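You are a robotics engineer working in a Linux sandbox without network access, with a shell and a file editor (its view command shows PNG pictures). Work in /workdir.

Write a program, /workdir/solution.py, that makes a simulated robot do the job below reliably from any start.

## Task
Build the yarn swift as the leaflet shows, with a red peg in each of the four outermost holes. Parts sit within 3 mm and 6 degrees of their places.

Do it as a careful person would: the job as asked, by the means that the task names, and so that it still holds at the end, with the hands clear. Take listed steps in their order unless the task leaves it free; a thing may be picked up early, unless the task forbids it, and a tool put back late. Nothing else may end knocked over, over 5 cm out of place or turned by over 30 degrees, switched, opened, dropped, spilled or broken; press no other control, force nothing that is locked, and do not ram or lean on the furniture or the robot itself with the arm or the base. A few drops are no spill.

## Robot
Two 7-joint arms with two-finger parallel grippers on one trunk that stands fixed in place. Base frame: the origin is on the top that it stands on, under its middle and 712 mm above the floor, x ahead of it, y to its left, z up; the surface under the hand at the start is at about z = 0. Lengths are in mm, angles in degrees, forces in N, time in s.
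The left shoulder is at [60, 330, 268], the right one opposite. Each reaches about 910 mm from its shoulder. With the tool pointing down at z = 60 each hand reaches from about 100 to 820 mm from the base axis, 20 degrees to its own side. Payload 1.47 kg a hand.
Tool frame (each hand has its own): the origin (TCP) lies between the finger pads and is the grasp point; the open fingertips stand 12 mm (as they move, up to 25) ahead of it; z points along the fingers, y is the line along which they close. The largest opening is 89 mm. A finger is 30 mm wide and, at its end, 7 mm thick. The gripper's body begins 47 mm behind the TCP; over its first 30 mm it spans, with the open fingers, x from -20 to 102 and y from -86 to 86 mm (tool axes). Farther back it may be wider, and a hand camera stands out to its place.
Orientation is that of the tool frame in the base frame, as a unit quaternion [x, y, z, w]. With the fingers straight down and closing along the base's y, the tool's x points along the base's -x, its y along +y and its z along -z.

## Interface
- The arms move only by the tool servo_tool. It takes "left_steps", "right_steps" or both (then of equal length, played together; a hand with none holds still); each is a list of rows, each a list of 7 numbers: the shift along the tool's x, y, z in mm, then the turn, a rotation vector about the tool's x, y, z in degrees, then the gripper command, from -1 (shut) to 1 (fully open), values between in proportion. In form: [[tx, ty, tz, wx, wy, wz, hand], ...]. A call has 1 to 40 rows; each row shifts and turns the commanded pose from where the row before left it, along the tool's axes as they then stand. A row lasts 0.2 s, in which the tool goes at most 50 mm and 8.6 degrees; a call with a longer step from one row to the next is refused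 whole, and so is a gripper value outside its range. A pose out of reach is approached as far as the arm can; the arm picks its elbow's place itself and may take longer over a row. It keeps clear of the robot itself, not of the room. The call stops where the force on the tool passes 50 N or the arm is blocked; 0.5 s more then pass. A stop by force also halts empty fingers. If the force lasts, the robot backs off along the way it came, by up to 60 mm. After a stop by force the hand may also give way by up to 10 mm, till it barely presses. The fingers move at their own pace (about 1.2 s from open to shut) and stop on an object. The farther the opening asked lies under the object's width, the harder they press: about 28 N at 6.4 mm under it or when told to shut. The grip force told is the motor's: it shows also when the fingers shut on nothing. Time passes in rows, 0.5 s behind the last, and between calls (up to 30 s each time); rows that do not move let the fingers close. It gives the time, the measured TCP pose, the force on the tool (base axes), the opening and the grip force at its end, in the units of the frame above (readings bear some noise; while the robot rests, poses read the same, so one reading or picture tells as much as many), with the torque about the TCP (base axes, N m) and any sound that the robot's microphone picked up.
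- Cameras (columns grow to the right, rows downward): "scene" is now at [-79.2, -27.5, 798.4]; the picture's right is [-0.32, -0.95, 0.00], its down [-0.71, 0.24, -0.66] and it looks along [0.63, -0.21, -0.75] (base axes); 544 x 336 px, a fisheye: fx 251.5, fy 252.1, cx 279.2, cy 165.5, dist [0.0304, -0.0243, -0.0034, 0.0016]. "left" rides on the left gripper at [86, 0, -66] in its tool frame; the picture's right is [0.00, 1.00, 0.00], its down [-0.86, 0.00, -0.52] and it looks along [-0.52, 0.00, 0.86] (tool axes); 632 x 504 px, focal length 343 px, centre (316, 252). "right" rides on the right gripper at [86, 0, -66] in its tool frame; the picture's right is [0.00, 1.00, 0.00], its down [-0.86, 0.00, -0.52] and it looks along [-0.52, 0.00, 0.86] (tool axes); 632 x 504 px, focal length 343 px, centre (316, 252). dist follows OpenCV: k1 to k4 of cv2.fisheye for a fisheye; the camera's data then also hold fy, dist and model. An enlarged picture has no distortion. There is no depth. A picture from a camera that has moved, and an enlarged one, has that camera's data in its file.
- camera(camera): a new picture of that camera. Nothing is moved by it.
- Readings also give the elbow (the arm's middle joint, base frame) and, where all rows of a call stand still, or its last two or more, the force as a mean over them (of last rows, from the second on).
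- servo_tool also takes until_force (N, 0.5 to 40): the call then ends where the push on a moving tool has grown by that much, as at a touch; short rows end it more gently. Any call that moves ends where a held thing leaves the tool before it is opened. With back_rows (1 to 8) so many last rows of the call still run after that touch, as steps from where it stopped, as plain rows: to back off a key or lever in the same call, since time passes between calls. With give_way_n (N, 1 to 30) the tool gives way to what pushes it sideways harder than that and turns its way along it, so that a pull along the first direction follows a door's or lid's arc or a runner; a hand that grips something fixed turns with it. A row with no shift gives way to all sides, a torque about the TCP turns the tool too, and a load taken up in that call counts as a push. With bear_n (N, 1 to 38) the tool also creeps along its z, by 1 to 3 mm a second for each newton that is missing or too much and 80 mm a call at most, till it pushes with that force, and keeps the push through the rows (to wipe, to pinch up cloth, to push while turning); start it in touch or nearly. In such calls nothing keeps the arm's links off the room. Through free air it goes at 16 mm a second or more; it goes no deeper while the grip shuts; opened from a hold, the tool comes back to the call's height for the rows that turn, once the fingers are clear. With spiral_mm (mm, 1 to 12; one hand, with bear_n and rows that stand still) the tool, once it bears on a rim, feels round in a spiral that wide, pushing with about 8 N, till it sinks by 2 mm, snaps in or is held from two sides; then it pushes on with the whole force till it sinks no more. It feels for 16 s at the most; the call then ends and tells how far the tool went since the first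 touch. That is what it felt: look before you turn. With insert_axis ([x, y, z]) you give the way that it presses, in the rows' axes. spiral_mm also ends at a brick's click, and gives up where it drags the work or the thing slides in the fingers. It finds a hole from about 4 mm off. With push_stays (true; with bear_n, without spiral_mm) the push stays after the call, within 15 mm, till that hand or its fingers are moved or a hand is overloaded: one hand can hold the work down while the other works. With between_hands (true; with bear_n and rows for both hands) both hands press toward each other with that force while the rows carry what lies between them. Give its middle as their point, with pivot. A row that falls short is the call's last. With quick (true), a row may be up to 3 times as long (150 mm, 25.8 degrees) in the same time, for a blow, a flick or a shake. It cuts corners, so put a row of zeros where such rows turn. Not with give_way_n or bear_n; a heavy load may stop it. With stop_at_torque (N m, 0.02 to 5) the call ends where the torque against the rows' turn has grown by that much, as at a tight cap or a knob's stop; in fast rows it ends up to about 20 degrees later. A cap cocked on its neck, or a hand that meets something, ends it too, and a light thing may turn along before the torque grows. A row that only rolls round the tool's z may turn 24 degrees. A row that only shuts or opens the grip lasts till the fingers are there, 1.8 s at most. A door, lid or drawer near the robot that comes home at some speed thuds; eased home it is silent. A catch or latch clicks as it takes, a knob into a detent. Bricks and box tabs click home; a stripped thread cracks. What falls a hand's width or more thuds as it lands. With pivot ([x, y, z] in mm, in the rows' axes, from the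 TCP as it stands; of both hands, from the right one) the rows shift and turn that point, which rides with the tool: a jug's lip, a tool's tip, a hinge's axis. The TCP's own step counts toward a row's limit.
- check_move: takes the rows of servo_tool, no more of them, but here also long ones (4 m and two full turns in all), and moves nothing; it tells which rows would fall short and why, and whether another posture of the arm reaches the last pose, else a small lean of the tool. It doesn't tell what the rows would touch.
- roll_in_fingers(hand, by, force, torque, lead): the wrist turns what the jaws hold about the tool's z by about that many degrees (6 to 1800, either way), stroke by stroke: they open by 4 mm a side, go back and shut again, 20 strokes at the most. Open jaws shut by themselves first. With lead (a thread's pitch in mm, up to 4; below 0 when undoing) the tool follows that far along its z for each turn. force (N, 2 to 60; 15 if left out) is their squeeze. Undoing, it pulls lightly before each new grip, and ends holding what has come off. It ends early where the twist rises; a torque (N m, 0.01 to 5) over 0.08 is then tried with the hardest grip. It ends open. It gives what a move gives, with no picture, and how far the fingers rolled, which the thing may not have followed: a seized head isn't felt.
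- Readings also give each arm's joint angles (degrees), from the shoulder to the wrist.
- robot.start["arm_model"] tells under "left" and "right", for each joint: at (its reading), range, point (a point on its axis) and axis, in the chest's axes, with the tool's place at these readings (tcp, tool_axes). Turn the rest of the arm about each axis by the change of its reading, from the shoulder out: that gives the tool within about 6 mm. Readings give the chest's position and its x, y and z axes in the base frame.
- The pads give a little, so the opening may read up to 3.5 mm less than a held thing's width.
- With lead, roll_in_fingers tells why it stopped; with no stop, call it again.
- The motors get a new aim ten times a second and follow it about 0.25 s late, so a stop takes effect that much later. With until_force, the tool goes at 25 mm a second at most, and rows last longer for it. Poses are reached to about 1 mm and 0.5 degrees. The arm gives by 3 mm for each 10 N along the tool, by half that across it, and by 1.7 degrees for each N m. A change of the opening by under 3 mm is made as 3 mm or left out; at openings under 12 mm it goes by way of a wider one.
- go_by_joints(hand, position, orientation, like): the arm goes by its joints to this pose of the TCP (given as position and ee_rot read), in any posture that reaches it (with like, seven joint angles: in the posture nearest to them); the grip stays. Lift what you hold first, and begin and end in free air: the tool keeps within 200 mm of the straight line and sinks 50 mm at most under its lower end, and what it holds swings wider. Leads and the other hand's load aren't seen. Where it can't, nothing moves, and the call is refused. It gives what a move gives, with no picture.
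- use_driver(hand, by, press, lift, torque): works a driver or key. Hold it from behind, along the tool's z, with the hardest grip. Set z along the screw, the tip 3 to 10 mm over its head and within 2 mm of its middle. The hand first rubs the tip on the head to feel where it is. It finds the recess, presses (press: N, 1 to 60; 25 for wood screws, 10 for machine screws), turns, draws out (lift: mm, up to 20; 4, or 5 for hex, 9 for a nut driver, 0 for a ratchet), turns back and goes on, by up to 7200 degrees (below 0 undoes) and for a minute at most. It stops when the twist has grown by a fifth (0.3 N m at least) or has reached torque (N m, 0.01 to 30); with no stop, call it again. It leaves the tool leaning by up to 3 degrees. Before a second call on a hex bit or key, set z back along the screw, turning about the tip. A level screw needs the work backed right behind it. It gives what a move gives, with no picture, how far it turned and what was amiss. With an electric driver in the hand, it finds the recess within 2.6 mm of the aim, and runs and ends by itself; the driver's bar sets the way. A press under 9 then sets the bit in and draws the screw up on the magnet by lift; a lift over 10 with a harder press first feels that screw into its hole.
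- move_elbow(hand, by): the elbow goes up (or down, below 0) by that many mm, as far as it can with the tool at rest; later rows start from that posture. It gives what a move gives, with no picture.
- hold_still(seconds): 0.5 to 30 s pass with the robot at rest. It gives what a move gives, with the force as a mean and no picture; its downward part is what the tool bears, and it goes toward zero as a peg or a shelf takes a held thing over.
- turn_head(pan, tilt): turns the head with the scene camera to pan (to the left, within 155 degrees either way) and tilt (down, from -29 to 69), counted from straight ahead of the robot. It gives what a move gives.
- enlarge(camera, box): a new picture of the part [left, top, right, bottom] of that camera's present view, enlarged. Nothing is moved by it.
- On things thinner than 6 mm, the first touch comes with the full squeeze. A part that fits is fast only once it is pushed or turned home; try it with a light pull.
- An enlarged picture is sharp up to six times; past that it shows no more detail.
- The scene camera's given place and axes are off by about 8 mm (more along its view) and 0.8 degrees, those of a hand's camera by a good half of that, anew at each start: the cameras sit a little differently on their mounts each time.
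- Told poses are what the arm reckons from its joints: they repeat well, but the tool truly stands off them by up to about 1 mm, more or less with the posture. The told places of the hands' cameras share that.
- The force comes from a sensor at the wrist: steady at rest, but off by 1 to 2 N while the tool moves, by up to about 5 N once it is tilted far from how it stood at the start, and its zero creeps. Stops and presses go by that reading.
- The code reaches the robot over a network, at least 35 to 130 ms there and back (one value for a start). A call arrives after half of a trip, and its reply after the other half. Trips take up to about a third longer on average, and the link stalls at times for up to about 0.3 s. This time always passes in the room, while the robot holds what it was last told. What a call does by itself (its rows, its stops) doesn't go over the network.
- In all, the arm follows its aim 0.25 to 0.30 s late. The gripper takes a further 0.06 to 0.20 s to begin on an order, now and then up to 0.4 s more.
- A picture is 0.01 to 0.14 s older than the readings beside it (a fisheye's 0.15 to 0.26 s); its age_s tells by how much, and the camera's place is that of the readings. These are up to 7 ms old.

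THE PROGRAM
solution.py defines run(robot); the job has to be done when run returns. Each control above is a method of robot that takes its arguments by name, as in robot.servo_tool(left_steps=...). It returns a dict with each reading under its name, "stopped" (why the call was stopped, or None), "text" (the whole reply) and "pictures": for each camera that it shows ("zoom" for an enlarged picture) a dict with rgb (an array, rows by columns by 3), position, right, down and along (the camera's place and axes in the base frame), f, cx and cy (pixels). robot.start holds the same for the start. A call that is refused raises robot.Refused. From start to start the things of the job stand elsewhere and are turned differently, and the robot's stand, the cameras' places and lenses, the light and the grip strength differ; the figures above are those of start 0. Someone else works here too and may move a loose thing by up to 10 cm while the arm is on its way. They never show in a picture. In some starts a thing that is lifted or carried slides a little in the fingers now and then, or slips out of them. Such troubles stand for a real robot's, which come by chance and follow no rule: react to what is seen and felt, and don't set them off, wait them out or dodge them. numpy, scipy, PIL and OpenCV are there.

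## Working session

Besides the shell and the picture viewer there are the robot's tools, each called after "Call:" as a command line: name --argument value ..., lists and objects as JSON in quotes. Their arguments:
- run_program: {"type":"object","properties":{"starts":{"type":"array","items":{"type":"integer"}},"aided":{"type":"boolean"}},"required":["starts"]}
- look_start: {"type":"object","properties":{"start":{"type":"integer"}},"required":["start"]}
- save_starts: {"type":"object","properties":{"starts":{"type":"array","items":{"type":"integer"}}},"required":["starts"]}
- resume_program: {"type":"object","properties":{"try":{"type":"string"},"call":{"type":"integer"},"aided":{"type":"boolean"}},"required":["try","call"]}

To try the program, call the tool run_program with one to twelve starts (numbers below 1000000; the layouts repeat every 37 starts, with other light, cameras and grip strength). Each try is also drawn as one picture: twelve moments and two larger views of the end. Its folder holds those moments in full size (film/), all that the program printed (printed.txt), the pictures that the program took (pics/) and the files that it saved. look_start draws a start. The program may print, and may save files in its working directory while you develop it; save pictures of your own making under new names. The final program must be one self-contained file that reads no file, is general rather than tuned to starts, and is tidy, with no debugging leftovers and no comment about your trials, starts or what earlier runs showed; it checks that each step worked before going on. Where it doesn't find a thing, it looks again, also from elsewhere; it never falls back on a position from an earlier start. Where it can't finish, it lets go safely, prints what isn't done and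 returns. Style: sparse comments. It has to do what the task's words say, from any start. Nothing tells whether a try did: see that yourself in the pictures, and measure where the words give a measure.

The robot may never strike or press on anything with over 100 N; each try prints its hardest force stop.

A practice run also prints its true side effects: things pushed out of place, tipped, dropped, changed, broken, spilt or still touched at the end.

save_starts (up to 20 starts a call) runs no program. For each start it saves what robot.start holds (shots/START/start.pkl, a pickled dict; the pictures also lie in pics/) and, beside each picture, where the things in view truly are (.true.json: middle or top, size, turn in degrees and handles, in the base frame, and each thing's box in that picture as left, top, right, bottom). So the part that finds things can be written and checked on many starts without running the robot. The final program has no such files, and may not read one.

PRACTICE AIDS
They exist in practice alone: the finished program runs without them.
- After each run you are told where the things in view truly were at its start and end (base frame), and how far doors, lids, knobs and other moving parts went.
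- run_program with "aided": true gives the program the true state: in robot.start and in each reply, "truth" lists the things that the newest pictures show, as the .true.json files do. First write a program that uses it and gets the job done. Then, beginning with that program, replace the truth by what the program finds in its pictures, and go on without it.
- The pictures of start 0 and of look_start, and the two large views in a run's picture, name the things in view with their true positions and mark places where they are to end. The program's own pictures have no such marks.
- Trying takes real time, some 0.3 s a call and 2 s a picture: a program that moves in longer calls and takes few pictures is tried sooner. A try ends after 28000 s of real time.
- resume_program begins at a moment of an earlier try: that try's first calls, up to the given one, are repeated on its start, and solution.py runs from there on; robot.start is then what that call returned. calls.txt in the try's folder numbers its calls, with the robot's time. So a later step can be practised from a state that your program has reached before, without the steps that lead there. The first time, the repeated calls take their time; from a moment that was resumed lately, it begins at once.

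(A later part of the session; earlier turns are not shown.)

```bash
cd /workdir && cat src/a_geometry.py src/b_shapes.py src/e_arm.py
```

```text
"""Builds the yarn swift: cross foot, spindle, collar, plain arm, teal arm, four pegs.

Poses are 4x4 matrices in the base frame; lengths are in mm, angles in degrees.
"""
import itertools
from collections import namedtuple
from contextlib import suppress
from functools import cache, cached_property

import cv2
import numpy as np
from scipy.spatial.transform import Rotation


# ---------------------------------------------------------------- geometry

def frame(axes, origin):
    T = np.eye(4)
    T[:3, :3], T[:3, 3] = axes, origin
    return T


def shift(x=0.0, y=0.0, z=0.0):
    return frame(np.eye(3), (x, y, z))


def turn(x=0.0, y=0.0, z=0.0):
    return twist((0, 0, 0, x, y, z))


def twist(v):
    return frame(cv2.Rodrigues(np.radians(np.array(v[3:6], float)))[0], v[:3])


def swung(centre, yaw):
    return shift(*centre) @ turn(z=yaw) @ shift(*-centre)


def untwist(T):
    return np.r_[T[:3, 3], Rotation.from_matrix(T[:3, :3]).as_rotvec(degrees=True)]


def inv(T):
    return frame(T[:3, :3].T, -T[:3, :3].T @ T[:3, 3])


def apply(T, points):
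    return np.asarray(points) @ np.swapaxes(T[..., :3, :3], -1, -2) + (
        T[:3, 3] if T.ndim == 2 else T[..., None, :3, 3])


def norm(v):
    return np.sqrt(np.einsum("...i,...i->...", v, v))


def unit(v):
    return v / np.maximum(norm(v), 1e-9)[..., None]


def wrap(angle, period=360.0):
    return (angle + period / 2) % period - period / 2


def heading(v):
    return np.degrees(np.arctan2(v[1], v[0]))


def angle(a, b):
    return np.degrees(np.arccos(np.clip(np.dot(a, b), -1, 1)))


def spread(low, high, pitch):
    n = max(1, int(round(abs(high - low) / pitch)))
    return low + (high - low) * (np.arange(n) + 0.5) / n


UP = np.array([0.0, 0.0, 1.0])


class Solid:
    """A box, or a cylinder along its z."""

    def __init__(self, pose, half, is_round=False):
        self.pose, self.half, self.is_round = pose, np.array(half, float), is_round

    def moved(self, T):
        return Solid(T @ self.pose, self.half, self.is_round)

    def grown(self, by):
        return Solid(self.pose, self.half + by, self.is_round)

    def distance(self, points):
        q = np.abs(apply(inv(self.pose), points))
        if self.is_round:
            q = np.stack([norm(q[..., :2]), q[..., 2]], -1) - self.half[1:]
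        else:
            q = q - self.half
        return norm(np.maximum(q, 0)) + np.minimum(q.max(-1), 0)

    def hides(self, points, eye, grow=0.0):
        to_local = inv(self.pose)
        e = apply(to_local, eye)
        d = apply(to_local, points) - e + 1e-7
        half = self.half + grow
        a, b = (-half - e) / d, (half - e) / d
        near, far = np.minimum(a, b), np.maximum(a, b)
        if self.is_round:
            dd = norm(d[..., :2]) ** 2
            mid = -(d[..., :2] @ e[:2]) / dd
            root = mid ** 2 - (e[:2] @ e[:2] - half[0] ** 2) / dd
            root = np.sign(root) * np.sqrt(np.abs(root))
            near[..., :2], far[..., :2] = (mid - root)[..., None], (mid + root)[..., None]
        return np.maximum(near.max(-1), 0) < np.minimum(far.min(-1), 1)


def box(x, y, z):
    low, high = np.array([x, y, z], float).T
    return Solid(shift(*(low + high) / 2), np.abs(high - low) / 2)


def post(x, y, radius, z):
    return Solid(shift(x, y, (z[0] + z[1]) / 2), (radius, radius, abs(z[1] - z[0]) / 2), True)


def surface(solid, pitch):
    """Points all over a solid, its edges included."""
    axes = [np.linspace(-h, h, int(np.ceil(2 * h / pitch)) + 1) for h in solid.half]
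    grid = np.stack(np.meshgrid(*axes), -1).reshape(-1, 3)
    grid = grid[(np.abs(grid) > solid.half - 1e-6).any(1)]
    if solid.is_round:
        grid[:, :2] = unit(grid[:, :2]) * np.abs(grid[:, :2]).max(1)[:, None]
    return apply(solid.pose, grid)


# ---------------------------------------------------------------- the kit

X, Y, Z = np.eye(3)


def line_edge(a, b, first, second, pitch=4.0):
    """Samples of an edge: point, tangent and the normals of its two faces."""
    a, b = np.array(a, float), np.array(b, float)
    length = norm(b - a)
    return [(a + (b - a) * s / length, unit(b - a), first, second)
            for s in spread(1, length - 1, pitch)]


def ring_edge(centre, radius, normal, count=20):
    return [(centre + radius * (np.cos(a) * X + np.sin(a) * Y), np.cos(a) * Y - np.sin(a) * X,
             normal, normal) for a in np.arange(count) * 2 * np.pi / count]


def facing(edges, eye):
    sight = unit(eye - edges[:, 0])
    return np.einsum("nki,ni->nk", edges[:, 2:], sight)


class Shape:
    is_round, bright, axis = False, False, X

    @cached_property
    def body(self):
        return np.vstack([surface(solid, 10) for solid in self.solids])


class Bar(Shape):
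    """A bar along x with a half lap in its middle, open to +z (lap=1) or -z (lap=-1)."""

    def __init__(self, colour, size, lap, bore, peg_holes=()):
        self.colour, self.half, self.lap = colour, np.array(size) / 2, lap
        l, w, h = self.half
        gap, bevel = w + 0.4, 2.0
        top = lap * Z
        self.solids = [box((-l, -gap), (-w, w), (-h, h)), box((gap, l), (-w, w), (-h, h)),
                       box((-gap - 1, gap + 1), (-w, w), (0, -lap * h))]
        edges = []
        for s in (-1, 1):
            edges += line_edge((-l, s * w, -lap * h), (l, s * w, -lap * h), s * Y, -top)
            edges += line_edge((-gap, s * w, 0), (gap, s * w, 0), s * Y, top)
            edges += line_edge((s * gap, -w, 0), (s * gap, w, 0), top, top)
            x = s * (gap + bevel)
            edges += line_edge((x, -w, lap * h), (x, w, lap * h), top, top)
            for t in (-1, 1):
                edges += line_edge((x, t * w, lap * h), (s * l, t * w, lap * h), t * Y, top)
                edges += line_edge((s * l, -w, t * h), (s * l, w, t * h), s * X, t * Z, 2)
                edges += line_edge((s * l, t * w, -h), (s * l, t * w, h), s * X, t * Y, 2)
                edges += line_edge((s * gap, t * w, 0), (s * gap, t * w, lap * (h - bevel)),
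                                   -s * X, t * Y, 2)
        self.probes = np.array([e for e in edges if abs(e[0][0]) > gap + bevel][::4])
        self.core = np.outer(np.linspace(-0.85, 0.85, 6) * l, X)
        self.rests = [(np.eye(4), h)] * 3 + [(turn(x=90), w)]
        holes = [(0 * Z, bore / 2, top), (-h * top, bore / 2, -top)]
        holes += [(s * x * X + t * h * Z, 5.3, t * Z)
                  for x in peg_holes for s in (-1, 1) for t in (-1, 1)]
        for hole in holes:
            edges += ring_edge(*hole)
        self.edges = np.array(edges)
        self.holes = np.array([(centre, normal) for centre, _, normal in holes])

    def outline(self, eye):
        edges = self.edges[facing(self.edges, eye).max(1) > 0.05]
        hidden = np.any([s.hides(edges[:, 0], eye, -0.6) for s in self.solids], 0)
        return edges[~hidden, 0], edges[~hidden, 1]


class Turned(Shape):
    """A turned part along z, given by its profile of (radius, z) from the bottom up."""

    is_round, axis = True, Z

    def __init__(self, colour, profile, solids, bore=0.0):
        self.colour, self.profile, self.solids = colour, np.array(profile, float), solids
        r, z = self.profile.T
        self.half = np.array([r.max(), r.max(), z.max()])
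        closed = np.vstack([(0, z[0]), self.profile, (0, z[-1])])
        along = unit(np.diff(closed, axis=0))
        normals = along[:, ::-1] * (1, -1)
        rims = []
        for (radius, height), below, above in zip(self.profile, normals, normals[1:]):
            for point, tangent, _, _ in ring_edge(height * Z, radius, Z, int(12 + 2 * radius)):
                out = unit(point * (1, 1, 0))
                rims.append((point, tangent, below[0] * out + below[1] * Z,
                             above[0] * out + above[1] * Z))
        holes = [(z[0] * Z, -Z), (z[-1] * Z, Z)] if bore else []
        for centre, normal in holes:
            rims += ring_edge(centre, bore / 2, normal)
        self.holes = np.array(holes).reshape(-1, 2, 3)
        self.edges = np.array(rims)
        self.flanks = np.array([(*(a + (b - a) * s / norm(b - a)), *normal)
                                for a, b, normal in zip(self.profile, self.profile[1:], normals[1:])
                                for s in spread(0, norm(b - a), 2.0) if normal[0] > 0.1])
        facets = [apply(turn(z=a), [(radius, 0, height), Z, (0.966, 0.259, 0), (0.966, -0.259, 0)])
                  for radius, height, _, _ in self.flanks[1::4] for a in range(0, 360, 30)]
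        ends = self.edges[np.abs(self.edges[:, 0, 2]) > 0.85 * z.max()]
        self.probes = np.vstack([facets, ends[::2]])
        self.core = (np.array([e[0] for e in ring_edge(0 * Z, 14, Z, 6)]) if bore
                     else np.outer(np.linspace(-0.85, 0.85, 6) * z.max(), Z))
        self.rests = [(np.eye(4), z.max()), (turn(y=90), r.max())]

    def outline(self, eye):
        faces = facing(self.edges, eye)
        sharp = np.einsum("ni,ni->n", self.edges[:, 2], self.edges[:, 3])
        crease = (sharp < 0.6) | (sharp > 0.9999)
        rims = self.edges[(faces.max(1) > 0) & ((faces.min(1) < 0) | crease)]
        r, z, nr, nz = self.flanks.T
        cosine = (r - nz * (eye[2] - z) / nr) / max(norm(eye[:2]), 1e-6)
        seen = np.abs(cosine) < 1
        points, tangents = [rims[:, 0]], [rims[:, 1]]
        for side in (-1, 1):
            a = np.arctan2(eye[1], eye[0]) + side * np.arccos(np.clip(cosine, -1, 1))
            points.append(np.stack([r * np.cos(a), r * np.sin(a), z], 1)[seen])
            tangents.append(np.stack([-nz * np.cos(a), -nz * np.sin(a), nr], 1)[seen])
        points, tangents = np.vstack(points), np.vstack(tangents)
        ray = points[:, None] + unit(eye - points)[:, None] * np.arange(1.5, 100, 2)[:, None]
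        limit = np.interp(ray[..., 2], self.profile[:, 1], self.profile[:, 0], -1, -1)
        free = (norm(ray[..., :2]) > limit - 0.2).all(1)
        return points[free], tangents[free]


class Lines(Shape):
    """Fixed edges, or painted lines if bright."""

    def __init__(self, edges, bright=False):
        self.edges, self.bright = np.array(edges), bright

    def outline(self, eye):
        edges = self.edges[facing(self.edges, eye).max(1) > 0.05]
        return edges[:, 0], edges[:, 1]


def rectangle(x, y, half_x, half_y, z, pitch):
    corners = [(x + a * half_x, y + b * half_y, z) for a, b in ((1, 1), (1, -1), (-1, -1), (-1, 1))]
    return [e for i in range(4) for e in line_edge(corners[i - 1], corners[i], Z, Z, pitch)]


PEG_HOLES, PEG_SHOULDER = (105, 135, 165), -31
ARM_HEIGHT = 43  # over the middle of the feet
LAP_PLAY = 1.4  # how far one arm turns before it takes the other along
TEAL_ROCK = 1.9  # how far the same play lets an end of the teal arm rest above or below level
BOTTOM_FOOT = Bar("brown", (220, 40, 24), 1, 13.3)
CROSS_FOOT = Bar("brown", (220, 40, 24), -1, 13.3)
PLAIN_ARM = Bar("beech", (360, 32, 18), 1, 13.4, PEG_HOLES)
TEAL_ARM = Bar("teal", (360, 32, 18), -1, 13.4, PEG_HOLES)
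COLLAR = Turned("cream", [(19, -11), (20, -10), (20, 10), (19, 11)],
                [post(0, 0, 20, (-11, 11))], bore=13)
SPINDLE = Turned("steel", [(4.1, -44), (6, -41), (6, 34.3), (3.8, 44)], [post(0, 0, 6, (-44, 44))])
PEG = Turned("red", [(3.5, -46), (4.95, -43.5), (4.95, -31), (10, -31), (10, -26.5), (7.5, -17),
                     (7.5, 26), (11, 34.5), (10.7, 41), (4.2, 46)],
             [post(0, 0, 5, (-46, -31)), post(0, 0, 10, (-31, -22)), post(0, 0, 7.5, (-22, 30)),
              post(0, 0, 11, (30, 46))])

MAT_TOP = 6.0
MAT_EDGE = Lines(rectangle(0, 0, 140, 380, MAT_TOP, 6))
MAT_GRID = Lines([((x + d, y, MAT_TOP), X, Z, Z) for x in range(-120, 120, 20)
                  for y in range(-360, 361, 20) for d in (7, 13)] +
                 [((x, y + d, MAT_TOP), Y, Z, Z) for x in range(-120, 121, 20)
                  for y in range(-360, 360, 20) for d in (7, 13)], bright=True)
JIG = shift(20, 0, 18) @ turn(z=90)
SPINDLE_STAND = shift(-10, 300, 50)
PEG_STANDS = [shift(x, y, 53) for y in (-230, -315) for x in (-10, 80)]



# ---------------------------------------------------------------- moving

class Trouble(Exception):
    """A step went wrong in a way that another attempt may mend."""


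HAND_BODY = [box((-22, 38), (-52, 52), (-75, -47)), box((-32, 32), (-52, 52), (-110, -80)),
             box((-59, -32), (-18, 18), (-126, -84)), box((69, 103), (-15, 15), (-84, -48)),
             box((45, 75), (-7, 7), (-120, -84)),
             post(0, 0, 52, (-220, -120)), post(0, 0, 70, (-330, -230))]
BODY_POINTS = np.vstack([surface(s, s.half[0] / 2 if s.is_round else 13) for s in HAND_BODY])


@cache
def hand_points(opening):
    tip, y = finger_reach(opening), opening / 2
    links = [(x, s * (y + 17 + 31 * t), tip - 38 - 30 * t)
             for x in (-9, 9) for s in (-1, 1) for t in np.linspace(0, 1, 5)]
    return np.vstack([BODY_POINTS, links] + [surface(s, 10) for s in finger_solids(opening)])


def hand_solids(pose, opening):
    links = box((-9, 9), (-opening / 2 - 48, opening / 2 + 48), (-47, -25))
    return [solid.moved(pose) for solid in HAND_BODY + finger_solids(opening) + [links]]


def tool_pose(point, yaw, pitch=0.0):
    """Fingers down with the camera toward yaw; a positive pitch lowers the camera."""
    return shift(*point) @ turn(z=yaw) @ turn(x=180) @ turn(y=-pitch)


def lifted(pose, height):
    return shift(z=height) @ pose


def column(pose, height):
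    return [lifted(pose, z) for z in np.linspace(0, height, int(abs(height) / 15) + 2)]


def backed(pick, distance):
    """The tool drawn back from a grip, as straight up as the open fingers allow."""
    closing = pick[:3, 1]
    return shift(*unit(UP - closing * closing[2]) * distance) @ pick


def is_clear(poses, points, solids, margin):
    """Whether the points keep their margin (one, or one for each pose) from the solids."""
    if len(poses) * len(points) > 5000 and not is_clear(poses, points[::11], solids, margin):
        return False
    cloud = apply(np.array(poses), points)
    margin = np.broadcast_to(margin, len(poses))[:, None]
    low, high = cloud.min(1) - margin, cloud.max(1) + margin
    for solid in solids:
        centre, extent = solid.pose[:3, 3], np.abs(solid.pose[:3, :3]) @ solid.half
        near = ((low < centre + extent) & (high > centre - extent)).all(1)
        if near.any() and (solid.distance(cloud[near]) < margin[near]).any():
            return False
    return True


class Arm:
    def __init__(self, robot, name, readings):
        self.robot, self.name, self.readings = robot, name, readings
        shoulder = np.add(readings["chest position"], robot.start["arm_model"][name]["point"][0])
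        self.base = shoulder * (1, 1, 0)
        self.mount_error = np.zeros(6)
        self.grip_command = 1.0

    @property
    def pose(self):
        axes = Rotation.from_quat(self.readings[f"{self.name}_ee_rot"]).as_matrix()
        return frame(axes, self.readings[f"{self.name}_position"])

    @property
    def opening(self):
        return self.readings[f"{self.name}_opening"]

    def to_polar(self, pose):
        """Azimuth, radius, height, spin and two leans, all reckoned round the arm's base."""
        offset = pose[:3, 3] - self.base
        axes = turn(z=-heading(offset)) @ pose
        lean = unit(np.array([axes[1, 2], -axes[0, 2], 0])) * angle(-UP, axes[:3, 2])
        spin = heading((turn(*-lean) @ axes)[:, 0])
        return np.array([heading(offset), norm(offset[:2]), offset[2], spin, *lean[:2]])

    def from_polar(self, q):
        azimuth, radius, height, spin, *lean = np.moveaxis(np.array(q, float), -1, 0)

        def turns(*vector):
            return Rotation.from_rotvec(np.stack(np.broadcast_arrays(*vector), -1), degrees=True)

        poses = np.zeros(radius.shape + (4, 4)) + shift(*self.base)
        poses[..., :3, :3] = (turns(0, 0, azimuth) * turns(*lean, 0) * turns(0, 0, spin)
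                              * turns(180, 0, 0)).as_matrix()
        poses[..., :3, 3] += turns(0, 0, azimuth).apply(np.stack([radius, 0 * radius, height], -1))
        return poses

    def strain(self, pose):
        """A cost for holding the tool so; infinite where the arm surely cannot."""
        q = self.to_polar(pose)
        wrist = norm((apply(pose, (0, 0, -270)) - self.base)[:2])
        if not 170 < wrist < 700 or q[1] < 85 or abs(q[0]) > 130 or abs(q[3]) > 155:
            return np.inf
        cramped = max(0, np.interp(q[2], (40, 130), (220, 190)) - wrist)
        return (q[3] / 100) ** 4 + max(0, 205 - wrist, wrist - 650) / 12 + cramped / 2

    def sweep(self, start, end, bulge=0.0, lag=0.0):
        """Poses round the base, swinging outward by bulge and spinning early or late by lag."""
        a, b = self.to_polar(start), self.to_polar(end)
        d = b - a
        length = norm(np.r_[np.radians(d[0]) * max(a[1], b[1]), d[1:3]]) + 2 * abs(bulge)
        turning = abs(d[0] + d[3]) + abs(lag) * 2 + norm(d[4:])
        swing = np.array([0, bulge, 0, lag, 0, 0])
        t = np.linspace(0, 1, 2 * int(max(length / 40, turning / 7)) + 3)[:, None]
        return list(self.from_polar(a + d * t + swing * np.sin(np.pi * t)))

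    def row(self, step):
        return [float(v) for v in step] + [self.grip_command]

    def can_follow(self, *paths):
        poses = [self.pose]
        for path in paths:
            poses += path[:-2:len(path) // 16 + 1] + path[-2:]
        rows = [self.row(untwist(inv(a) @ b)) for a, b in zip(poses, poses[1:])]
        try:
            reply = self.robot.check_move(**{f"{self.name}_steps": rows})
        except self.robot.Refused:
            return False
        return "fall short" not in reply["text"]

    def play(self, rows, **options):
        """Returns why the rows were stopped, or None."""
        for i in range(0, len(rows), 40):
            reply = self.robot.servo_tool(**{f"{self.name}_steps": rows[i:i + 40]}, **options)
            self.readings.update(reply)
            if reply["stopped"]:
                return reply["stopped"]
        return None

    def move(self, poses, stride=45.0, touch=None, **options):
        """Follows the poses. With touch (N) it may end early, and tells whether it did."""
        steps, last = [], self.pose
        for pose in poses:
            step = untwist(inv(last) @ pose)
            n = int(max(norm(step[:3]) / stride, norm(step[3:]) / 8.4)) + 1
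            steps += [np.r_[apply(turn(*-step[3:] * i / n), step[:3]), step[3:]] / n
                      for i in range(n)]
            last = pose
        steps = np.vstack([steps, np.zeros((2, 6))])
        # Shifts count in tenths of a mm; what rounding takes from one row goes to the next.
        steps[:, :3] = np.diff(steps[:, :3].cumsum(0).round(1), axis=0, prepend=0)
        if touch:
            options["until_force"] = touch
        stopped = self.play([self.row(step) for step in steps], **options)
        if stopped and (not touch or "left the tool" in stopped):
            raise Trouble(stopped)
        if not stopped and "bear_n" not in options and norm(self.pose[:3, 3] - last[:3, 3]) > 10:
            raise Trouble("the arm fell short")
        return bool(stopped)

    def set_fingers(self, opening):
        self.grip_command = float(np.clip(opening / 44.5 - 1, -1, 1))
        if self.play([self.row(np.zeros(6))]):
            self.play([self.row(np.zeros(6))])

    def shut(self, width):
        self.set_fingers(0)
        if not width - 5 < self.opening < width + 5:
            raise Trouble("the fingers didn't shut on what they were to take")

    def raise_elbow(self):
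        self.readings.update(self.robot.move_elbow(hand=self.name, by=100))

    def view(self, picture):
        return View(picture, self.mount_error, self.pose[:3, 3], self.opening)

    def look(self):
        self.readings.update(self.robot.camera(camera=self.name))
        return self.view(self.readings["pictures"][self.name])

    def zoom(self, view, point, radius):
        """An enlarged view of what lies within the radius of a point."""
        half = np.clip(view.f * radius / norm(point - view.pose[:3, 3]), 45, 240)
        centre = np.clip(view.project(point), half, view.size - half)
        corners = [int(v) for v in (*(centre - half), *(centre + half))]
        return self.view(self.robot.enlarge(camera=self.name, box=corners)["pictures"]["zoom"])
```

```bash
cd /workdir && cat lg.sh ev.sh build.py dev/ed.py dev/common.py; ls runs | tail -20; ls dev
```

```text
#!/bin/bash
# compact log view: lg.sh RUN [from-regex] [lines]
sed -n "/${2:-.}/,\$p" runs/$1/log.txt | sed -E -e 's/\.0([], ])/\1/g' -e 's/  +/ /g' -e 's/\[ /[/g' -e 's/ \]/]/g' -e 's/the force on the tool changed by as much as was asked; the commanded pose now lies on the row.s line, as far along as the tool got/TOUCH/' -e 's/stopped in row ([0-9]+) \((left|right) hand\):/r\1/' -e 's/the held thing left the tool;[^[]*/LEFT THE TOOL /' -e 's/, / /g' | cut -c1-${W:-190} | head -${3:-60}
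#!/bin/bash
# events only: ev.sh RUN [from-regex] [lines]
W=${W:-160} ./lg.sh $1 "${2:-=====}" 5000 | grep -E "plan |set aside|TROUBLE|find |LEFT|limit|CRASH|real |no way|thud|MISS|\] [0-9][0-9]+ 0\.|DROP" | awk '{k=$3 $4; if (k==p) n++; else {if(n>1) print "   (x" n+1 ")"; n=0}; if (n<2) print; p=k}' | head -${3:-40}
import glob,sys,os
src=''.join(open(f).read() for f in sorted(glob.glob('/workdir/src/[a-z]_*.py')))
if 'final' in sys.argv:
    src=''.join(l for l in src.splitlines(True) if not l.rstrip().endswith('#D'))
else:
    for a in sys.argv[1:]: src+=open(a).read()
    src+=open('/workdir/dev/recorder.py').read()
compile(src,'solution.py','exec')
open('/workdir/solution.py','w').write(src); print(len(src.splitlines()),'lines')
def sub(f,a,b,n=1):
    f='/workdir/src/'+[x for x in __import__('os').listdir('/workdir/src') if x.startswith(f+'_')][0] if len(f)==1 else f
    s=open(f).read(); assert s.count(a)>=1,(f,a); assert n==0 or s.count(a)==1,('many',f,a); open(f,'w').write(s.replace(a,b))
def between(f,a,b,new):
    f='/workdir/src/'+[x for x in __import__('os').listdir('/workdir/src') if x.startswith(f+'_')][0] if len(f)==1 else f
    s=open(f).read(); i=s.index(a); j=s.index(b,i+1) if b else len(s); open(f,'w').write(s[:i]+new+s[j:])
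import glob,pickle,sys,time,os
src=''.join(open(f).read() for f in sorted(glob.glob('/workdir/src/[a-y]_*.py')))
open('/tmp/all.py','w').write(src)
exec(compile(src,'/tmp/all.py','exec'))
def note(*a): print(*a)
np.set_printoptions(precision=2,suppress=True,linewidth=170)
def overlay(view,items,scale=2,crop=None):
    im=cv2.resize(view.rgb,None,fx=scale,fy=scale,interpolation=cv2.INTER_CUBIC)
    for it in items:
        shape,pose=it[:2]; others=it[2] if len(it)>2 else ()
        _,px,_,_=view.outline(shape,pose,others)
        for u in px:
            cv2.circle(im,tuple(int(round(v*16)) for v in ((u+.5)*scale-.5)),14,(255,0,255),-1,cv2.LINE_AA,4)
    if crop is not None: im=im[int(crop[1]*scale):int(crop[3]*scale),int(crop[0]*scale):int(crop[2]*scale)]
    return im
def save(ims,name='/workdir/pics/a.png',cols=2):
    h=max(i.shape[0] for i in ims);w=max(i.shape[1] for i in ims)
    M=np.zeros((h*((len(ims)+cols-1)//cols),w*cols,3),'u1')
    for k,i in enumerate(ims): M[k//cols*h:k//cols*h+i.shape[0],k%cols*w:k%cols*w+i.shape[1]]=i
    cv2.imwrite(name,M[...,::-1])
SHAPES={'cross foot':CROSS_FOOT,'collar':COLLAR,'plain arm':PLAIN_ARM,'teal arm':TEAL_ARM,'peg':PEG,'spindle':SPINDLE,'bottom foot':BOTTOM_FOOT}
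def moved(a, b): return np.r_[b[:3, 3] - a[:3, 3], untwist(b @ inv(a))[3:]]
def truth(*a): return ''
def load(run):
    f=open(glob.glob(f'/workdir/runs/{run}/views.pkl')[0],'rb'); R=[]
    try:
        while 1: R.append(pickle.load(f))
    except EOFError: pass
    return R
def mkview(r,mount=None):
    v=View(dict(r['pic'],rgb=cv2.imdecode(r['png'],1)),r['mount'] if mount is None else mount,r['tool'][:3,3],r['opening']); v.id=r['id']; return v
class FakeRobot:
    start=pickle.load(open('/workdir/shots/1/start.pkl','rb'))
    class Refused(Exception): pass
    def check_move(s,**k): return dict(text='every row is in reach')
def mkjob(r):
    rob=FakeRobot(); j=Job(rob); rd=dict(r['readings']); j.arm=Arm(rob,r['arm'],rd); j.idle=Arm(rob,'left' if r['arm']=='right' else 'right',rd)
    j.arm.mount_error[:]=r['mount']; j.board=r['board']; j.tint=r['tint']; j.furnish()
    if hasattr(j,'list_parts'): j.list_parts()
    else: j.parts=[Part(n,SHAPES[n]) for n,_ in r['parts']]
    for p,(n,P) in zip(j.parts,r['parts']): p.pose=P
    if r['held'] is not None: j.held=j.parts[r['held']]; j.in_hand=r['in_hand']
    return j
import collections
def why(j,f):
    """run f and tally which solid blocked which caller"""
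    global is_clear
    old=is_clear; C=collections.Counter(); od=Solid.distance; last=[0]
    def dist(s,p): last[0]=s; return od(s,p)
    def spy(*a):
        ok=old(*a)
        if not ok:
            fr=sys._getframe(1); s=last[0]
            C[(fr.f_code.co_name,fr.f_lineno,str(s.pose[:3,3].round()),str(s.half.round()))]+=1
        return ok
    is_clear=spy; Solid.distance=dist; t=time.time(); r=f(); is_clear=old; Solid.distance=od
    for k,n in C.most_common(6): print('   ',n,*k)
    print('    %.1fs'%(time.time()-t),flush=True); return r
034_start29
034_start30
034_start31
034_start32
035_start18
035_start19
035_start20
035_start25
035_start30
035_start32
035_start33
035_start34
035_start35
035_start36
036_start38
036_start42
036_start47
036_start51
036_start59
036_start67
cal1.py
col.py
common.py
dim.py
dim2.py
ed.py
gap.py
lying.pkl
lying.pkl2
mini.py
mkstate.py
o1.py
p.py
q.py
r.py
recorder.py
rel.py
rel2.py
rel3.py
show.py
state.py
t_cal.py
t_lin.py
t_pick.py
t_search.py
tr.py
v.py
x_cycle.py
x_drop.py
x_hand.py
x_k.py
x_over.py
x_rub.py
```

```bash
cd /workdir && ./ev.sh 036_start59 "." 30; echo; ./lg.sh 036_start59 "find plain" 14
```

```text
[28 48] MISS cross foot [0 1 2 3] 1 0.12 [5.1 -0.4 -2.3 0.7 0. -0.1] T [353 107 18] -178.0/0 e[-63.2 -357.5 -2.]
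[28 48] find cross foot 8 0.94 T [353 107 18] -178.0/0 e[-0.2 -0.3 -0.4]
[28 48] MISS collar [0 1 2 3] 1 0.19 [5. 3.8 -1.3 0.1 -0.1 -0.] T [186 -147 17] -118.0/0 e[103.7 -99.3 23.]
[28 48] find collar 4 0.92 T [186 -147 17] -118.0/0 e[-0.5 -0.1 0.2]
[28 48] MISS plain arm [0 1 2 3] 11 0.11 [2.4 -0.2 -0.9 0.8 0.5 -0.2] T [77 -63 12] -102.0/3 e[210.1 -187.3 48.4]
[28 48] find plain arm 8 0.78 T [77 -63 12] -102.0/3 e[-1.9 0.4 -1.3]
[28 48] no way
[28 48] no way
   (x5)
[28 48] find plain arm 8 0.48 T [77 -63 12] -102.0/3 e[-1.9 0.4 -1.3]
[28 48] no way
[28 48] no way
   (x5)
[28 48] find plain arm 8 0.48 T [77 -63 12] -102.0/3 e[-1.9 0.4 -1.3]
[28 48] no way
[28 48] no way
   (x5)
[28 48] find teal arm 8 0.90 T [162 -492 15] -91.0/0 e[-0.8 -0.1 0.]
[29 48] plan cross foot 1.5 0 24 [0. 0. 30.] [52.5 551.4 32. -50.9 1.3 -1.5] [16.6 279.5 32.7 -16.6 -0. 0.] z 172
[58 114] plan spindle 0 0 24 [0.2 -0.1 50.] [62.8 426.9 82.8 -2.9 0.9 -0.1] [19.8 238.4 86.5 -4.3 -0. 0.] z 133
[87 152] plan collar 0 0 24 [0. 0. 30.] [55.4 221.8 34.1 2.3 1.4 0.2] [19.8 238. 56.4 -4.5 -0. 0.] z 109
[110 187] MISS collar [45 46] 1 0.86 [0.1 0. 0.1 -0. 0.4 0.] T [284 -249 41] -160.0/0 e[0.2 0.2 0.8]
[131 212] MISS plain arm [49 50 51 52 53] 11 0.09 [2.5 3. -0.4 -0.8 -0.6 1.1] T [77 -63 12] -102.0/3 e[209.9 -184.1 48.2]
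[131 212] find plain arm 8 0.48 T [77 -63 12] -102.0/3 e[-1.8 0.4 -1.7]
[131 212] no way
[131 212] no way
   (x5)
[131 212] find plain arm 8 0.48 T [77 -63 12] -102.0/3 e[-1.8 0.4 -1.7]
[131 212] no way
[131 212] no way

[28 48] find plain arm 8 0.78 T [77 -63 12] -102.0/3 e[-1.9 0.4 -1.3]
[28 48] no way
[28 48] no way
[28 48] no way
[28 48] no way
[28 48] no way
[28 48] find plain arm 8 0.48 T [77 -63 12] -102.0/3 e[-1.9 0.4 -1.3]
[28 48] no way
[28 48] no way
[28 48] no way
[28 48] no way
[28 48] no way
[28 48] find plain arm 8 0.48 T [77 -63 12] -102.0/3 e[-1.9 0.4 -1.3]
[28 48] no way
```

```bash
cd /workdir && python dev/rel.py 036_start67; grep -n "" runs/036_start67/log.txt | grep -E "\[(48[0-9]|49[0-9])\]" | head -3; W=210 ./lg.sh 036_start67 "^\[47[0-9]" 70
```

```text
start67 t+ n1 g0.3 z99>99 F0.5 | t- n2 g1.5 z101>78 F1.0 KICK | t+ n1 g0.0 z99>99 F0.9 | t- n2 g0.5 z103>103 F1.0 | t+ n1 g-0.5 z103>103 F1.3
[470 683] locate peg [166 167] 1 0.96 [-0.5 -0.2 -0.7 0.1 -0.2 -0.1] T [292 -313 82] -98.0/0 e[0.6 -1. -0.1]
[474 687] locate peg [168 169] 1 0.93 [-0.5 -0.3 -0.4 0.2 -0.4 0.] T [169 -265 147] -76.0/1 e[-0.3 -0.7 -0.8]
[474 687] swift bottom foot 2 0.73 [0.3 0.4 -0. 0. 0. -0.] T [285 -150 18] -90.0/0 e[0.2 -0.4 -0.3]
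[474 687] swift plain arm 3 0.96 [-0.3 -0.1 -0. 0.4 0.1 -0.] T [286 -150 61] 135.0/0 e[-0.4 -0.2 -0.3]
[474 687] swift plain arm 1 0.00 [0. 0. 0. 0. -0. -0.] T [286 -150 61] 135.0/0 e[-0.4 -0.2 -0.3]
[474 687] swift teal arm 2 0.96 [-0. 0. -0. 0. 0. 0.] T [286 -150 61] 45.0/1 e[0. 0.1 -0.2]
[474 687] align [-0.7 -0.3 -25.] 0.7
[477 691] locate peg [170 171] 1 0.92 [-0.2 -0.1 -0.2 0.2 -0.3 0.] T [169 -265 122] -76.0/0 e[-0.7 -1.1 -0.8]
[477 691] swift bottom foot 2 0.84 [0.3 -0.1 -0. 0. -0. 0.] T [285 -150 18] -90.0/0 e[0.5 -0.5 -0.4]
[477 691] swift plain arm 3 0.95 [-0.1 0. -0.1 0. 0.1 -0.] T [286 -150 61] 135.0/0 e[-0.3 -0.2 -0.4]
[477 691] swift plain arm 1 0.00 [0. 0. 0. -0. 0. -0.] T [286 -150 61] 135.0/0 e[-0.3 -0.2 -0.4]
[477 691] swift teal arm 2 0.95 [-0. 0. -0. -0. 0. 0.] T [286 -150 61] 45.0/1 e[0.1 0. -0.3]
[477 691] align [-0.1 0.2 -0.1] 0.5
[481 707] locate peg [172 173] 1 0.96 [-0. -0. -0.1 0.3 -0.3 0.] T [168 -266 113] -76.0/0 e[-0.1 -0.2 -1.5]
[481 707] swift bottom foot 2 0.84 [0.3 -0. -0. 0. -0. 0.] T [285 -150 18] -90.0/0 e[0.8 -0.5 -0.4]
[481 707] swift plain arm 3 0.93 [-0.2 -0.1 -0.1 0.1 -0.1 0.1] T [286 -150 61] 135.0/0 e[-0.2 -0.4 -0.5]
[481 707] swift plain arm 1 0.00 [0. 0. 0. -0. -0. 0.] T [286 -150 61] 135.0/0 e[-0.2 -0.4 -0.5]
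[481 707] swift teal arm 2 0.93 [-0. -0. -0.1 -0. 0. 0.] T [286 -150 61] 45.0/1 e[0.2 -0.1 -0.5]
[481 707] gap 10 (10.3) z 111.5 miss 0.3 off 0.5 T [168 -266 113] -76.0/0 e[-0.1 -0.2 -1.5]
[481 707] straighten [1.1 -0.9 -0.] 0.00
[485 711] locate peg [174 175] 1 0.98 [0.5 0.2 0.4 -0.3 0.4 -0.] T [169 -266 103] -76.0/0 e[-0.2 -0. -0.4]
[485 711] swift bottom foot 2 0.85 [0.1 0. 0. 0. 0. -0.] T [285 -150 18] -90.0/0 e[0.9 -0.5 -0.4]
[485 711] swift plain arm 3 0.96 [-0. -0.2 -0.1 -0.1 -0.1 -0.] T [286 -150 61] 135.0/0 e[-0.1 -0.5 -0.6]
[485 711] swift plain arm 1 0.00 [0. 0. 0. -0. 0. -0.] T [286 -150 61] 135.0/0 e[-0.1 -0.5 -0.6]
[485 711] swift teal arm 2 0.96 [-0. -0. -0.1 -0. 0. 0.] T [286 -150 61] 45.0/1 e[0.2 -0.2 -0.6]
[485 711] gap 0.9 (0.9) z 102.6 miss 0 off 0.1 T [169 -266 103] -76.0/0 e[-0.2 -0. -0.4]
[489 715] locate peg [176 177] 1 0.96 [-0.5 -0.2 0. -0.6 1. -0.] T [169 -266 101] -76.0/0 e[-1. -0.3 -0.1]
[489 715] swift bottom foot 2 0.85 [-0.4 0.1 0.1 -0. -0. -0.] T [285 -150 18] -90.0/0 e[0.4 -0.5 -0.3]
[489 715] swift plain arm 3 0.98 [-0.1 -0.1 -0.1 0.3 -0.3 0.] T [286 -150 61] 135.0/0 e[-0.6 -0.5 -0.6]
[489 715] swift plain arm 1 0.00 [0. 0. 0. -0. -0. 0.] T [286 -150 61] 135.0/0 e[-0.6 -0.5 -0.6]
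[489 715] swift teal arm 2 0.98 [-0. -0. -0. -0. 0. 0.] T [286 -150 61] 45.0/0 e[-0.2 -0.3 -0.7]
[489 715] gap 1 (1.5) z 100.9 miss 0 off 0.8 T [169 -266 101] -76.0/0 e[-1. -0.3 -0.1]
[493 718] swift bottom foot 2 0.69 [0.2 -0. -0. -0. -0. 0.] T [285 -150 18] -90.0/0 e[0.6 -0.5 -0.3]
[493 718] swift plain arm 4 0.45 [0.4 0.8 0.1 -3. 3.1 -0.9] T [286 -150 61] 134.0/0 e[-0.1 0.3 -0.5]
[493 718] swift plain arm 1 0.00 [0. 0. 0. -0. 0. 0.] T [286 -150 61] 134.0/0 e[-0.5 -0.6 -0.6]
[493 718] swift teal arm 3 0.45 [0.4 0.8 0. -3.1 3.1 -0.9] T [287 -149 62] 44.0/4 e[-0.7 -0.5 -1.7]
[493 718] MISS peg [178 179] 1 0.20 [-1.7 5.5 -0.5 1.4 -0.7 -0.] T [333 -213 78] -62.0/90 e[-166.6 -47.8 22.4]
[493 718] TROUBLE the peg isn't where it was put
[508 735] board 0.82 [0.1 0. 0. 0. 0. 0.]
[508 735] locate bottom foot [180 181 182 183] 1 0.79 [-0.6 -0.4 0.3 -0.4 -0.2 0.2] 
[508 735] locate cross foot [180 181 182 183] 1 0.78 [-0.8 -0.3 -0.1 0.2 0.1 0.] T [285 -150 18] 180.0/0 e[0. -0.3 -0.]
[508 735] locate spindle [180 181 182 183] 1 0.80 [0.2 -0. -0.5 -1.2 0.3 -0.] T [286 -149 54] -125.0/3 e[1. -0.7 -0.3]
[508 735] locate collar [180 181 182 183] 1 0.64 [-0.7 0.1 0.1 -0.2 -0.1 -0.] T [285 -150 41] -24.0/180 e[0.3 -0.5 -0.3]
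[508 735] locate plain arm [180 181 182 183] 1 0.87 [0.5 0.5 0.2 -0.5 0.2 -0.5] T [286 -150 61] 134.0/0 e[0.2 -0.1 -0.4]
[508 735] locate teal arm [180 181 182 183] 1 0.87 [0.7 0.4 1.3 -3.3 2.8 -1.] T [287 -149 62] 44.0/4 e[-0.3 -0.8 -0.4]
[508 735] MISS peg [180 181 182 183] 1 0.26 [3.1 1.4 -2.7 0.8 -0.4 -0.] T [409 -24 94] 54.0/17 e[-2. -9.3 3.7]
[508 735] locate peg [180 181 182 183] 1 0.94 [-0.1 -0. -0.1 -0.1 0.1 -0.] T [333 -213 78] -62.0/90 e[-78. -252.4 -24.9]
[508 735] locate peg [180 181 182 183] 1 0.92 [0. 0.1 -0. 0.1 0.1 0.] T [333 -213 78] -62.0/90 e[11.7 -252.7 -25.7]
[508 735] MISS peg [180 181 182 183] 6 0.49 [7.5 235.9 -8.3 -3.7 1.5 -90.5] T [409 -24 94] 54.0/17 e[-0.4 -8.6 -1.7]
[508 735] find peg 16 0.92 T [333 -213 78] -62.0/90 e[-0.4 -0.7 -0.7]
[508 735] MISS peg [180 181 182 183] 6 0.49 [7.4 235.9 -8.3 -3.7 1.4 -90.5] T [409 -24 94] 54.0/17 e[-0.5 -8.6 -1.6]
[508 735] find peg 16 0.91 T [409 -24 94] 54.0/17 e[-0.5 -0.7 0.1]
[508 735] ===== peg
[508 735] no plan peg 71 0 0.0
[508 735] no plan peg 71 0 0.0
[509 735] plan peg 9.2 0 12 [0. 0. 30.] [23.5 322.3 99.8 4.7 -0. 0.1] [30.7 334.6 252.4 -5.7 -4.9 0.5] z 130
[514 760] locate peg [184 185] 1 0.97 [0.9 0.7 1.4 0.5 -0.9 0.] T [333 -213 78] -62.0/90 e[0.5 0.1 0.7]
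[517 763] locate peg [184 185 186 187] 1 0.97 [-0.1 0. -0.2 -0. 0. -0.] T [333 -213 78] -62.0/90 e[0.4 0.1 0.5]
[519 768] shut 21.5 21.953846153846154 [-0.2 -0.5 0.4 0.1 -0.5 -0.2]
[522 770] locate peg [188 189] 1 0.96 [-0.1 -0.1 -0.7 -0.5 0. -0.7] T [333 -213 108] -63.0/90 e[0.4 0.1 0.]
[526 773] locate peg [190 191] 1 0.95 [-0.1 -0.2 -0.3 -0.1 0.1 0.1] T [324 -172 259] -65.0/90 e[1. -0.4 0.1]
[568 798] plan peg 3.9 31 24 [0. 0. 30.] [31.4 280.7 291. -66.4 13.7 6.] [31.8 126.2 146.7 -3.2 0.8 15.] z 321
[573 809] locate peg [192 193] 1 0.80 [-0.7 0.3 -1.3 -0.2 0. -0.] T [299 -183 257] -88.0/0 e[-0. -0.7 -0.3]
[576 812] locate peg [192 193 194 195] 1 0.82 [-0.1 0. -0.3 0. -0.1 0.] T [299 -183 257] -88.0/0 e[-0.2 -0.6 -0.6]
[578 817] shut 21.2 22 [0.2 0.5 0.5 0. 0. -0.1]
[584 830] locate peg [196 197] 1 0.90 [-0.3 -0.2 -0.2 -0.2 -0.1 -0.2] T [299 -183 286] -88.0/0 e[-0.1 -0.4 -0.]
[588 835] locate peg [198 199] 1 0.94 [-0.2 -0.1 -0.2 0.1 -0.3 0.] T [167 -263 159] -25.0/0 e[-0.4 -0.9 -0.2]
[588 835] swift bottom foot 2 0.75 [0.4 0.2 -0. 0. 0. -0.] T [285 -150 18] -90.0/0 e[0.5 -0.6 -0.]
[588 835] swift plain arm 2 0.97 [-0.5 -0. -0. 0.4 0.2 0.] T [286 -150 61] 134.0/0 e[0.1 0.1 -0.4]
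[588 835] swift plain arm 1 0.00 [0. 0. 0. 0. 0. -0.] T [286 -150 61] 134.0/0 e[0.1 0.1 -0.4]
```

```bash
cd /workdir && cat dev/rel.py; python dev/rel.py $(ls runs | grep -E "^03[3-6]")
```

```text
# per peg release: bar, true peg z before -> after, bar tilt before/after, number of pegs in, KICK
exec(open('/workdir/dev/common.py').read())
for run in sys.argv[1:]:
    R=load(run); out=[]
    for i in range(1,len(R)-1):
        a,b=R[i],R[i+1]
        if a['held'] is None or a['held']<6 or b['held'] is not None: continue
        P=[p for _,p in b['parts']]; peg=P[a['held']]
        if peg is None or P[4] is None or P[5] is None or a['truth'] is None: continue
        j,s=min(((j,s) for j in (4,5) for s in (-1,1)),key=lambda js:norm(apply(P[js[0]],(165*js[1],0,40))-peg[:3,3]))
        hole=apply(P[j],(165*s,0,9))
        if norm(hole[:2]-peg[:2,3])>5: continue
        v=mkview(a)
        e,h=apply(inv(peg),[v.pose[:3,3],hole]); d=h-e; p=e-d*(e[:2]@d[:2])/(d[:2]@d[:2])
        def near(r):
            c=[t for t in r['truth'] if t['name']=='swift peg']
            return min(c,key=lambda t:norm(peg[:3,3]-t['centre'])) if c else None
        ta,tb=near(a),near(b)
        def tl(r,n): return [t['tilt'] for t in r['truth'] if t['name']==n]
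        kick=tb is None or norm(np.subtract(ta['centre'],tb['centre']))>6
        nin=sum(1 for q in P[6:] if q is not None and 90<q[2,3]<112)
        F=a['readings'][a['arm']+'_contact_force']
        out.append('%s%s n%d g%.1f z%d>%s F%s%s'%('pt'[j-4],'-+'[int(hole[0]>285)],nin,-31-p[2],ta['centre'][2],'%d'%tb['centre'][2] if tb else '?',np.round(F,1)[2],' KICK' if kick else ''))
    print(run[4:],' | '.join(out))
  File "/workdir/dev/rel.py", line 4, in <module>
    R=load(run); out=[]
  File "<string>", line 25, in load
IndexError: list index out of range
```

```bash
cd /workdir && W=170 ./lg.sh 036_start67 "^\[588" 200 | grep -vE "swift (bottom|plain arm 1)|locate" | head -50
```

```text
[588 835] swift plain arm 2 0.97 [-0.5 -0. -0. 0.4 0.2 0.] T [286 -150 61] 134.0/0 e[0.1 0.1 -0.4]
[588 835] swift teal arm 1 0.97 [-0. 0. 0. 0. 0. 0.] T [287 -149 62] 44.0/4 e[-0.4 -0.6 -0.4]
[588 835] align [0.5 0.3 -26.5] 0.5
[591 838] swift plain arm 2 0.93 [-0. 0.1 -0.1 0.1 -0. -0.] T [286 -150 61] 134.0/0 e[0.2 0.3 -0.4]
[591 838] swift teal arm 1 0.93 [-0. 0. -0. -0. 0. 0.] T [287 -149 62] 44.0/4 e[-0.3 -0.5 -0.5]
[591 838] align [-0.1 0. 0.3] 0.5
[595 855] swift plain arm 2 0.93 [-0. -0.2 -0.1 1.1 -1.1 0.] T [286 -150 61] 134.0/0 e[0.5 0.1 -0.6]
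[595 855] swift teal arm 1 0.93 [-0. -0. -0.1 -0. -0. 0.] T [287 -149 61] 44.0/3 e[-0. -0.6 0.3]
[595 855] gap 13.5 (13.3) z 122 miss 0.4 off 0.4 T [168 -263 123] -25.0/0 e[-0.1 -0.6 -1.]
[600 871] swift plain arm 2 0.97 [0.2 0.1 -0. 0.2 -0.2 0.1] T [286 -149 61] 134.0/0 e[0.2 -0.8 -0.6]
[600 871] swift teal arm 1 0.97 [-0. -0. -0. -0. 0. 0.] T [287 -149 61] 44.0/2 e[-0.3 -0.6 0.3]
[600 871] align [0.7 -0.1 -11.2] 0.2
[603 874] swift plain arm 2 0.94 [-0. -0.1 -0. -0. -0. -0.] T [286 -149 61] 134.0/0 e[0.3 -0.8 -0.6]
[603 874] swift teal arm 1 0.94 [-0. -0. -0. -0. 0. 0.] T [287 -149 61] 44.0/2 e[-0.3 -0.6 0.2]
[603 874] align [-0.4 -0.1 0.1] 0.5
[607 890] swift plain arm 2 0.95 [0.1 -0. -0.1 1.2 -1.3 -0.] T [286 -149 61] 134.0/0 e[0.6 -0.8 -0.7]
[607 890] swift teal arm 1 0.95 [-0. -0. -0.1 -0. -0. 0.] T [287 -149 61] 44.0/1 e[-0.1 -0.6 0.]
[607 890] gap 14.3 (14.1) z 116.7 miss 0.2 off 0.5 T [168 -263 117] -24.0/0 e[-0.5 -0.2 -0.3]
[612 906] swift plain arm 2 0.93 [0.1 0. -0.1 -0. 0. 0.1] T [287 -149 61] 134.0/0 e[-0.5 -1. -0.8]
[612 906] swift teal arm 1 0.92 [-0. 0. -0.1 -0. 0. 0.] T [287 -149 61] 44.0/1 e[-0.1 -0.8 -0.1]
[612 906] align [0.7 -0.5 -9.7] 0.3
[615 908] swift plain arm 2 0.96 [-0.1 0.1 -0.1 0.1 0. 0.] T [287 -149 61] 134.0/0 e[-0.1 -0.8 -0.9]
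[615 908] swift teal arm 1 0.96 [-0. -0. -0.1 -0. 0. 0.] T [287 -149 61] 44.0/1 e[0.2 -0.6 -0.2]
[615 908] align [-0.3 0.3 -0.5] 0.4
[619 925] swift plain arm 2 0.94 [-2.3 -0.7 -0. -0.1 -0.1 0.4] T [284 -150 61] 134.0/0 e[0.5 -0.2 -0.9]
[619 925] swift teal arm 1 0.94 [-0.1 0. -0.1 -0. -0. 0.] T [285 -150 61] 44.0/1 e[-0.2 -0. -0.3]
[619 925] gap 8.5 (8.2) z 110.6 miss 0 off 0.4 T [168 -264 111] -26.0/2 e[-0.5 -0.4 -0.4]
[619 925] straighten [1.8 -2.7 -0.] 0.00
[624 930] swift plain arm 2 0.96 [0.1 0.1 -0.1 0. -0.1 -0.2] T [284 -150 61] 134.0/0 e[0.6 -0.3 -1.]
[624 930] swift teal arm 1 0.96 [-0. 0. -0.1 -0. 0. 0.] T [285 -150 61] 44.0/1 e[-0.2 -0.1 -0.4]
[624 930] gap 1.2 (1.2) z 102.8 miss 0.1 off 0.1 T [167 -264 103] -26.0/2 e[-0.1 -0.2 -0.2]
[627 932] swift plain arm 2 0.94 [-0.2 0.2 -0.1 0.4 -0.5 0.3] T [284 -150 61] 134.0/0 e[0.4 -0. -1.1]
[627 932] swift teal arm 1 0.95 [-0. 0. -0.1 -0. 0. 0.] T [285 -150 61] 44.0/0 e[-0.4 0.2 -0.6]
[627 932] gap 1.3 (1.5) z 100.5 miss 0.1 off 0.5 T [168 -264 101] -26.0/2 e[-0.7 -0.4 -0.5]
[633 971] TROUBLE the peg doesn't go in
[639 974] align [-1.3 0.5 -26.3] 0.2
[642 977] align [0.3 0.1 0.1] 0.4
[645 981] lowered False [0.7 0.1 1.1] [0.7 -0.6 -0.4 -0.4 -0.2 0.]
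[664 1000] board 0.81 [-0.1 -0. 0. 0. 0. -0.]
[664 1000] MISS peg [230 231 232 233] 1 0.22 [1.6 2.1 -0.5 -0.3 1.2 -0.3] T [345 -88 17] 174.0/89 e[65. 65.3 76.6]
[664 1000] MISS peg [230 231 232 233] 5 0.19 [-236.2 -0.6 3.2 0.7 -0.1 -90.] T [256 -380 53] -70.0/0 e[-92.6 111.1 51.3]
[664 1000] find peg 8 0.76 T [345 -88 17] 174.0/89 e[-0. -0.3 -1.2]
[672 1015] MISS peg [235 237] 2 0.64 [0.3 0.4 0.3 -0.1 0.1 -0.4] T [345 -88 17] 174.0/89 e[0.2 0.1 -0.8]
[672 1015] find peg 8 0.70 T [345 -88 17] 174.0/89 e[-8.4 -7.6 -1.3]
[680 1024] MISS peg [239 241] 2 0.55 [-0.1 0.3 1. 0.8 -1. 0.9] T [345 -88 17] 174.0/89 e[-8.5 -7.3 -0.3]
[680 1024] find peg 8 0.46 T [345 -88 17] 174.0/89 e[-0. -0.3 -1.2]
[688 1032] ===== peg
[688 1032] no plan peg 0 0 0.0
[688 1032] no plan peg 0 0 0.0
[688 1032] no plan peg 0 0 0.0
```

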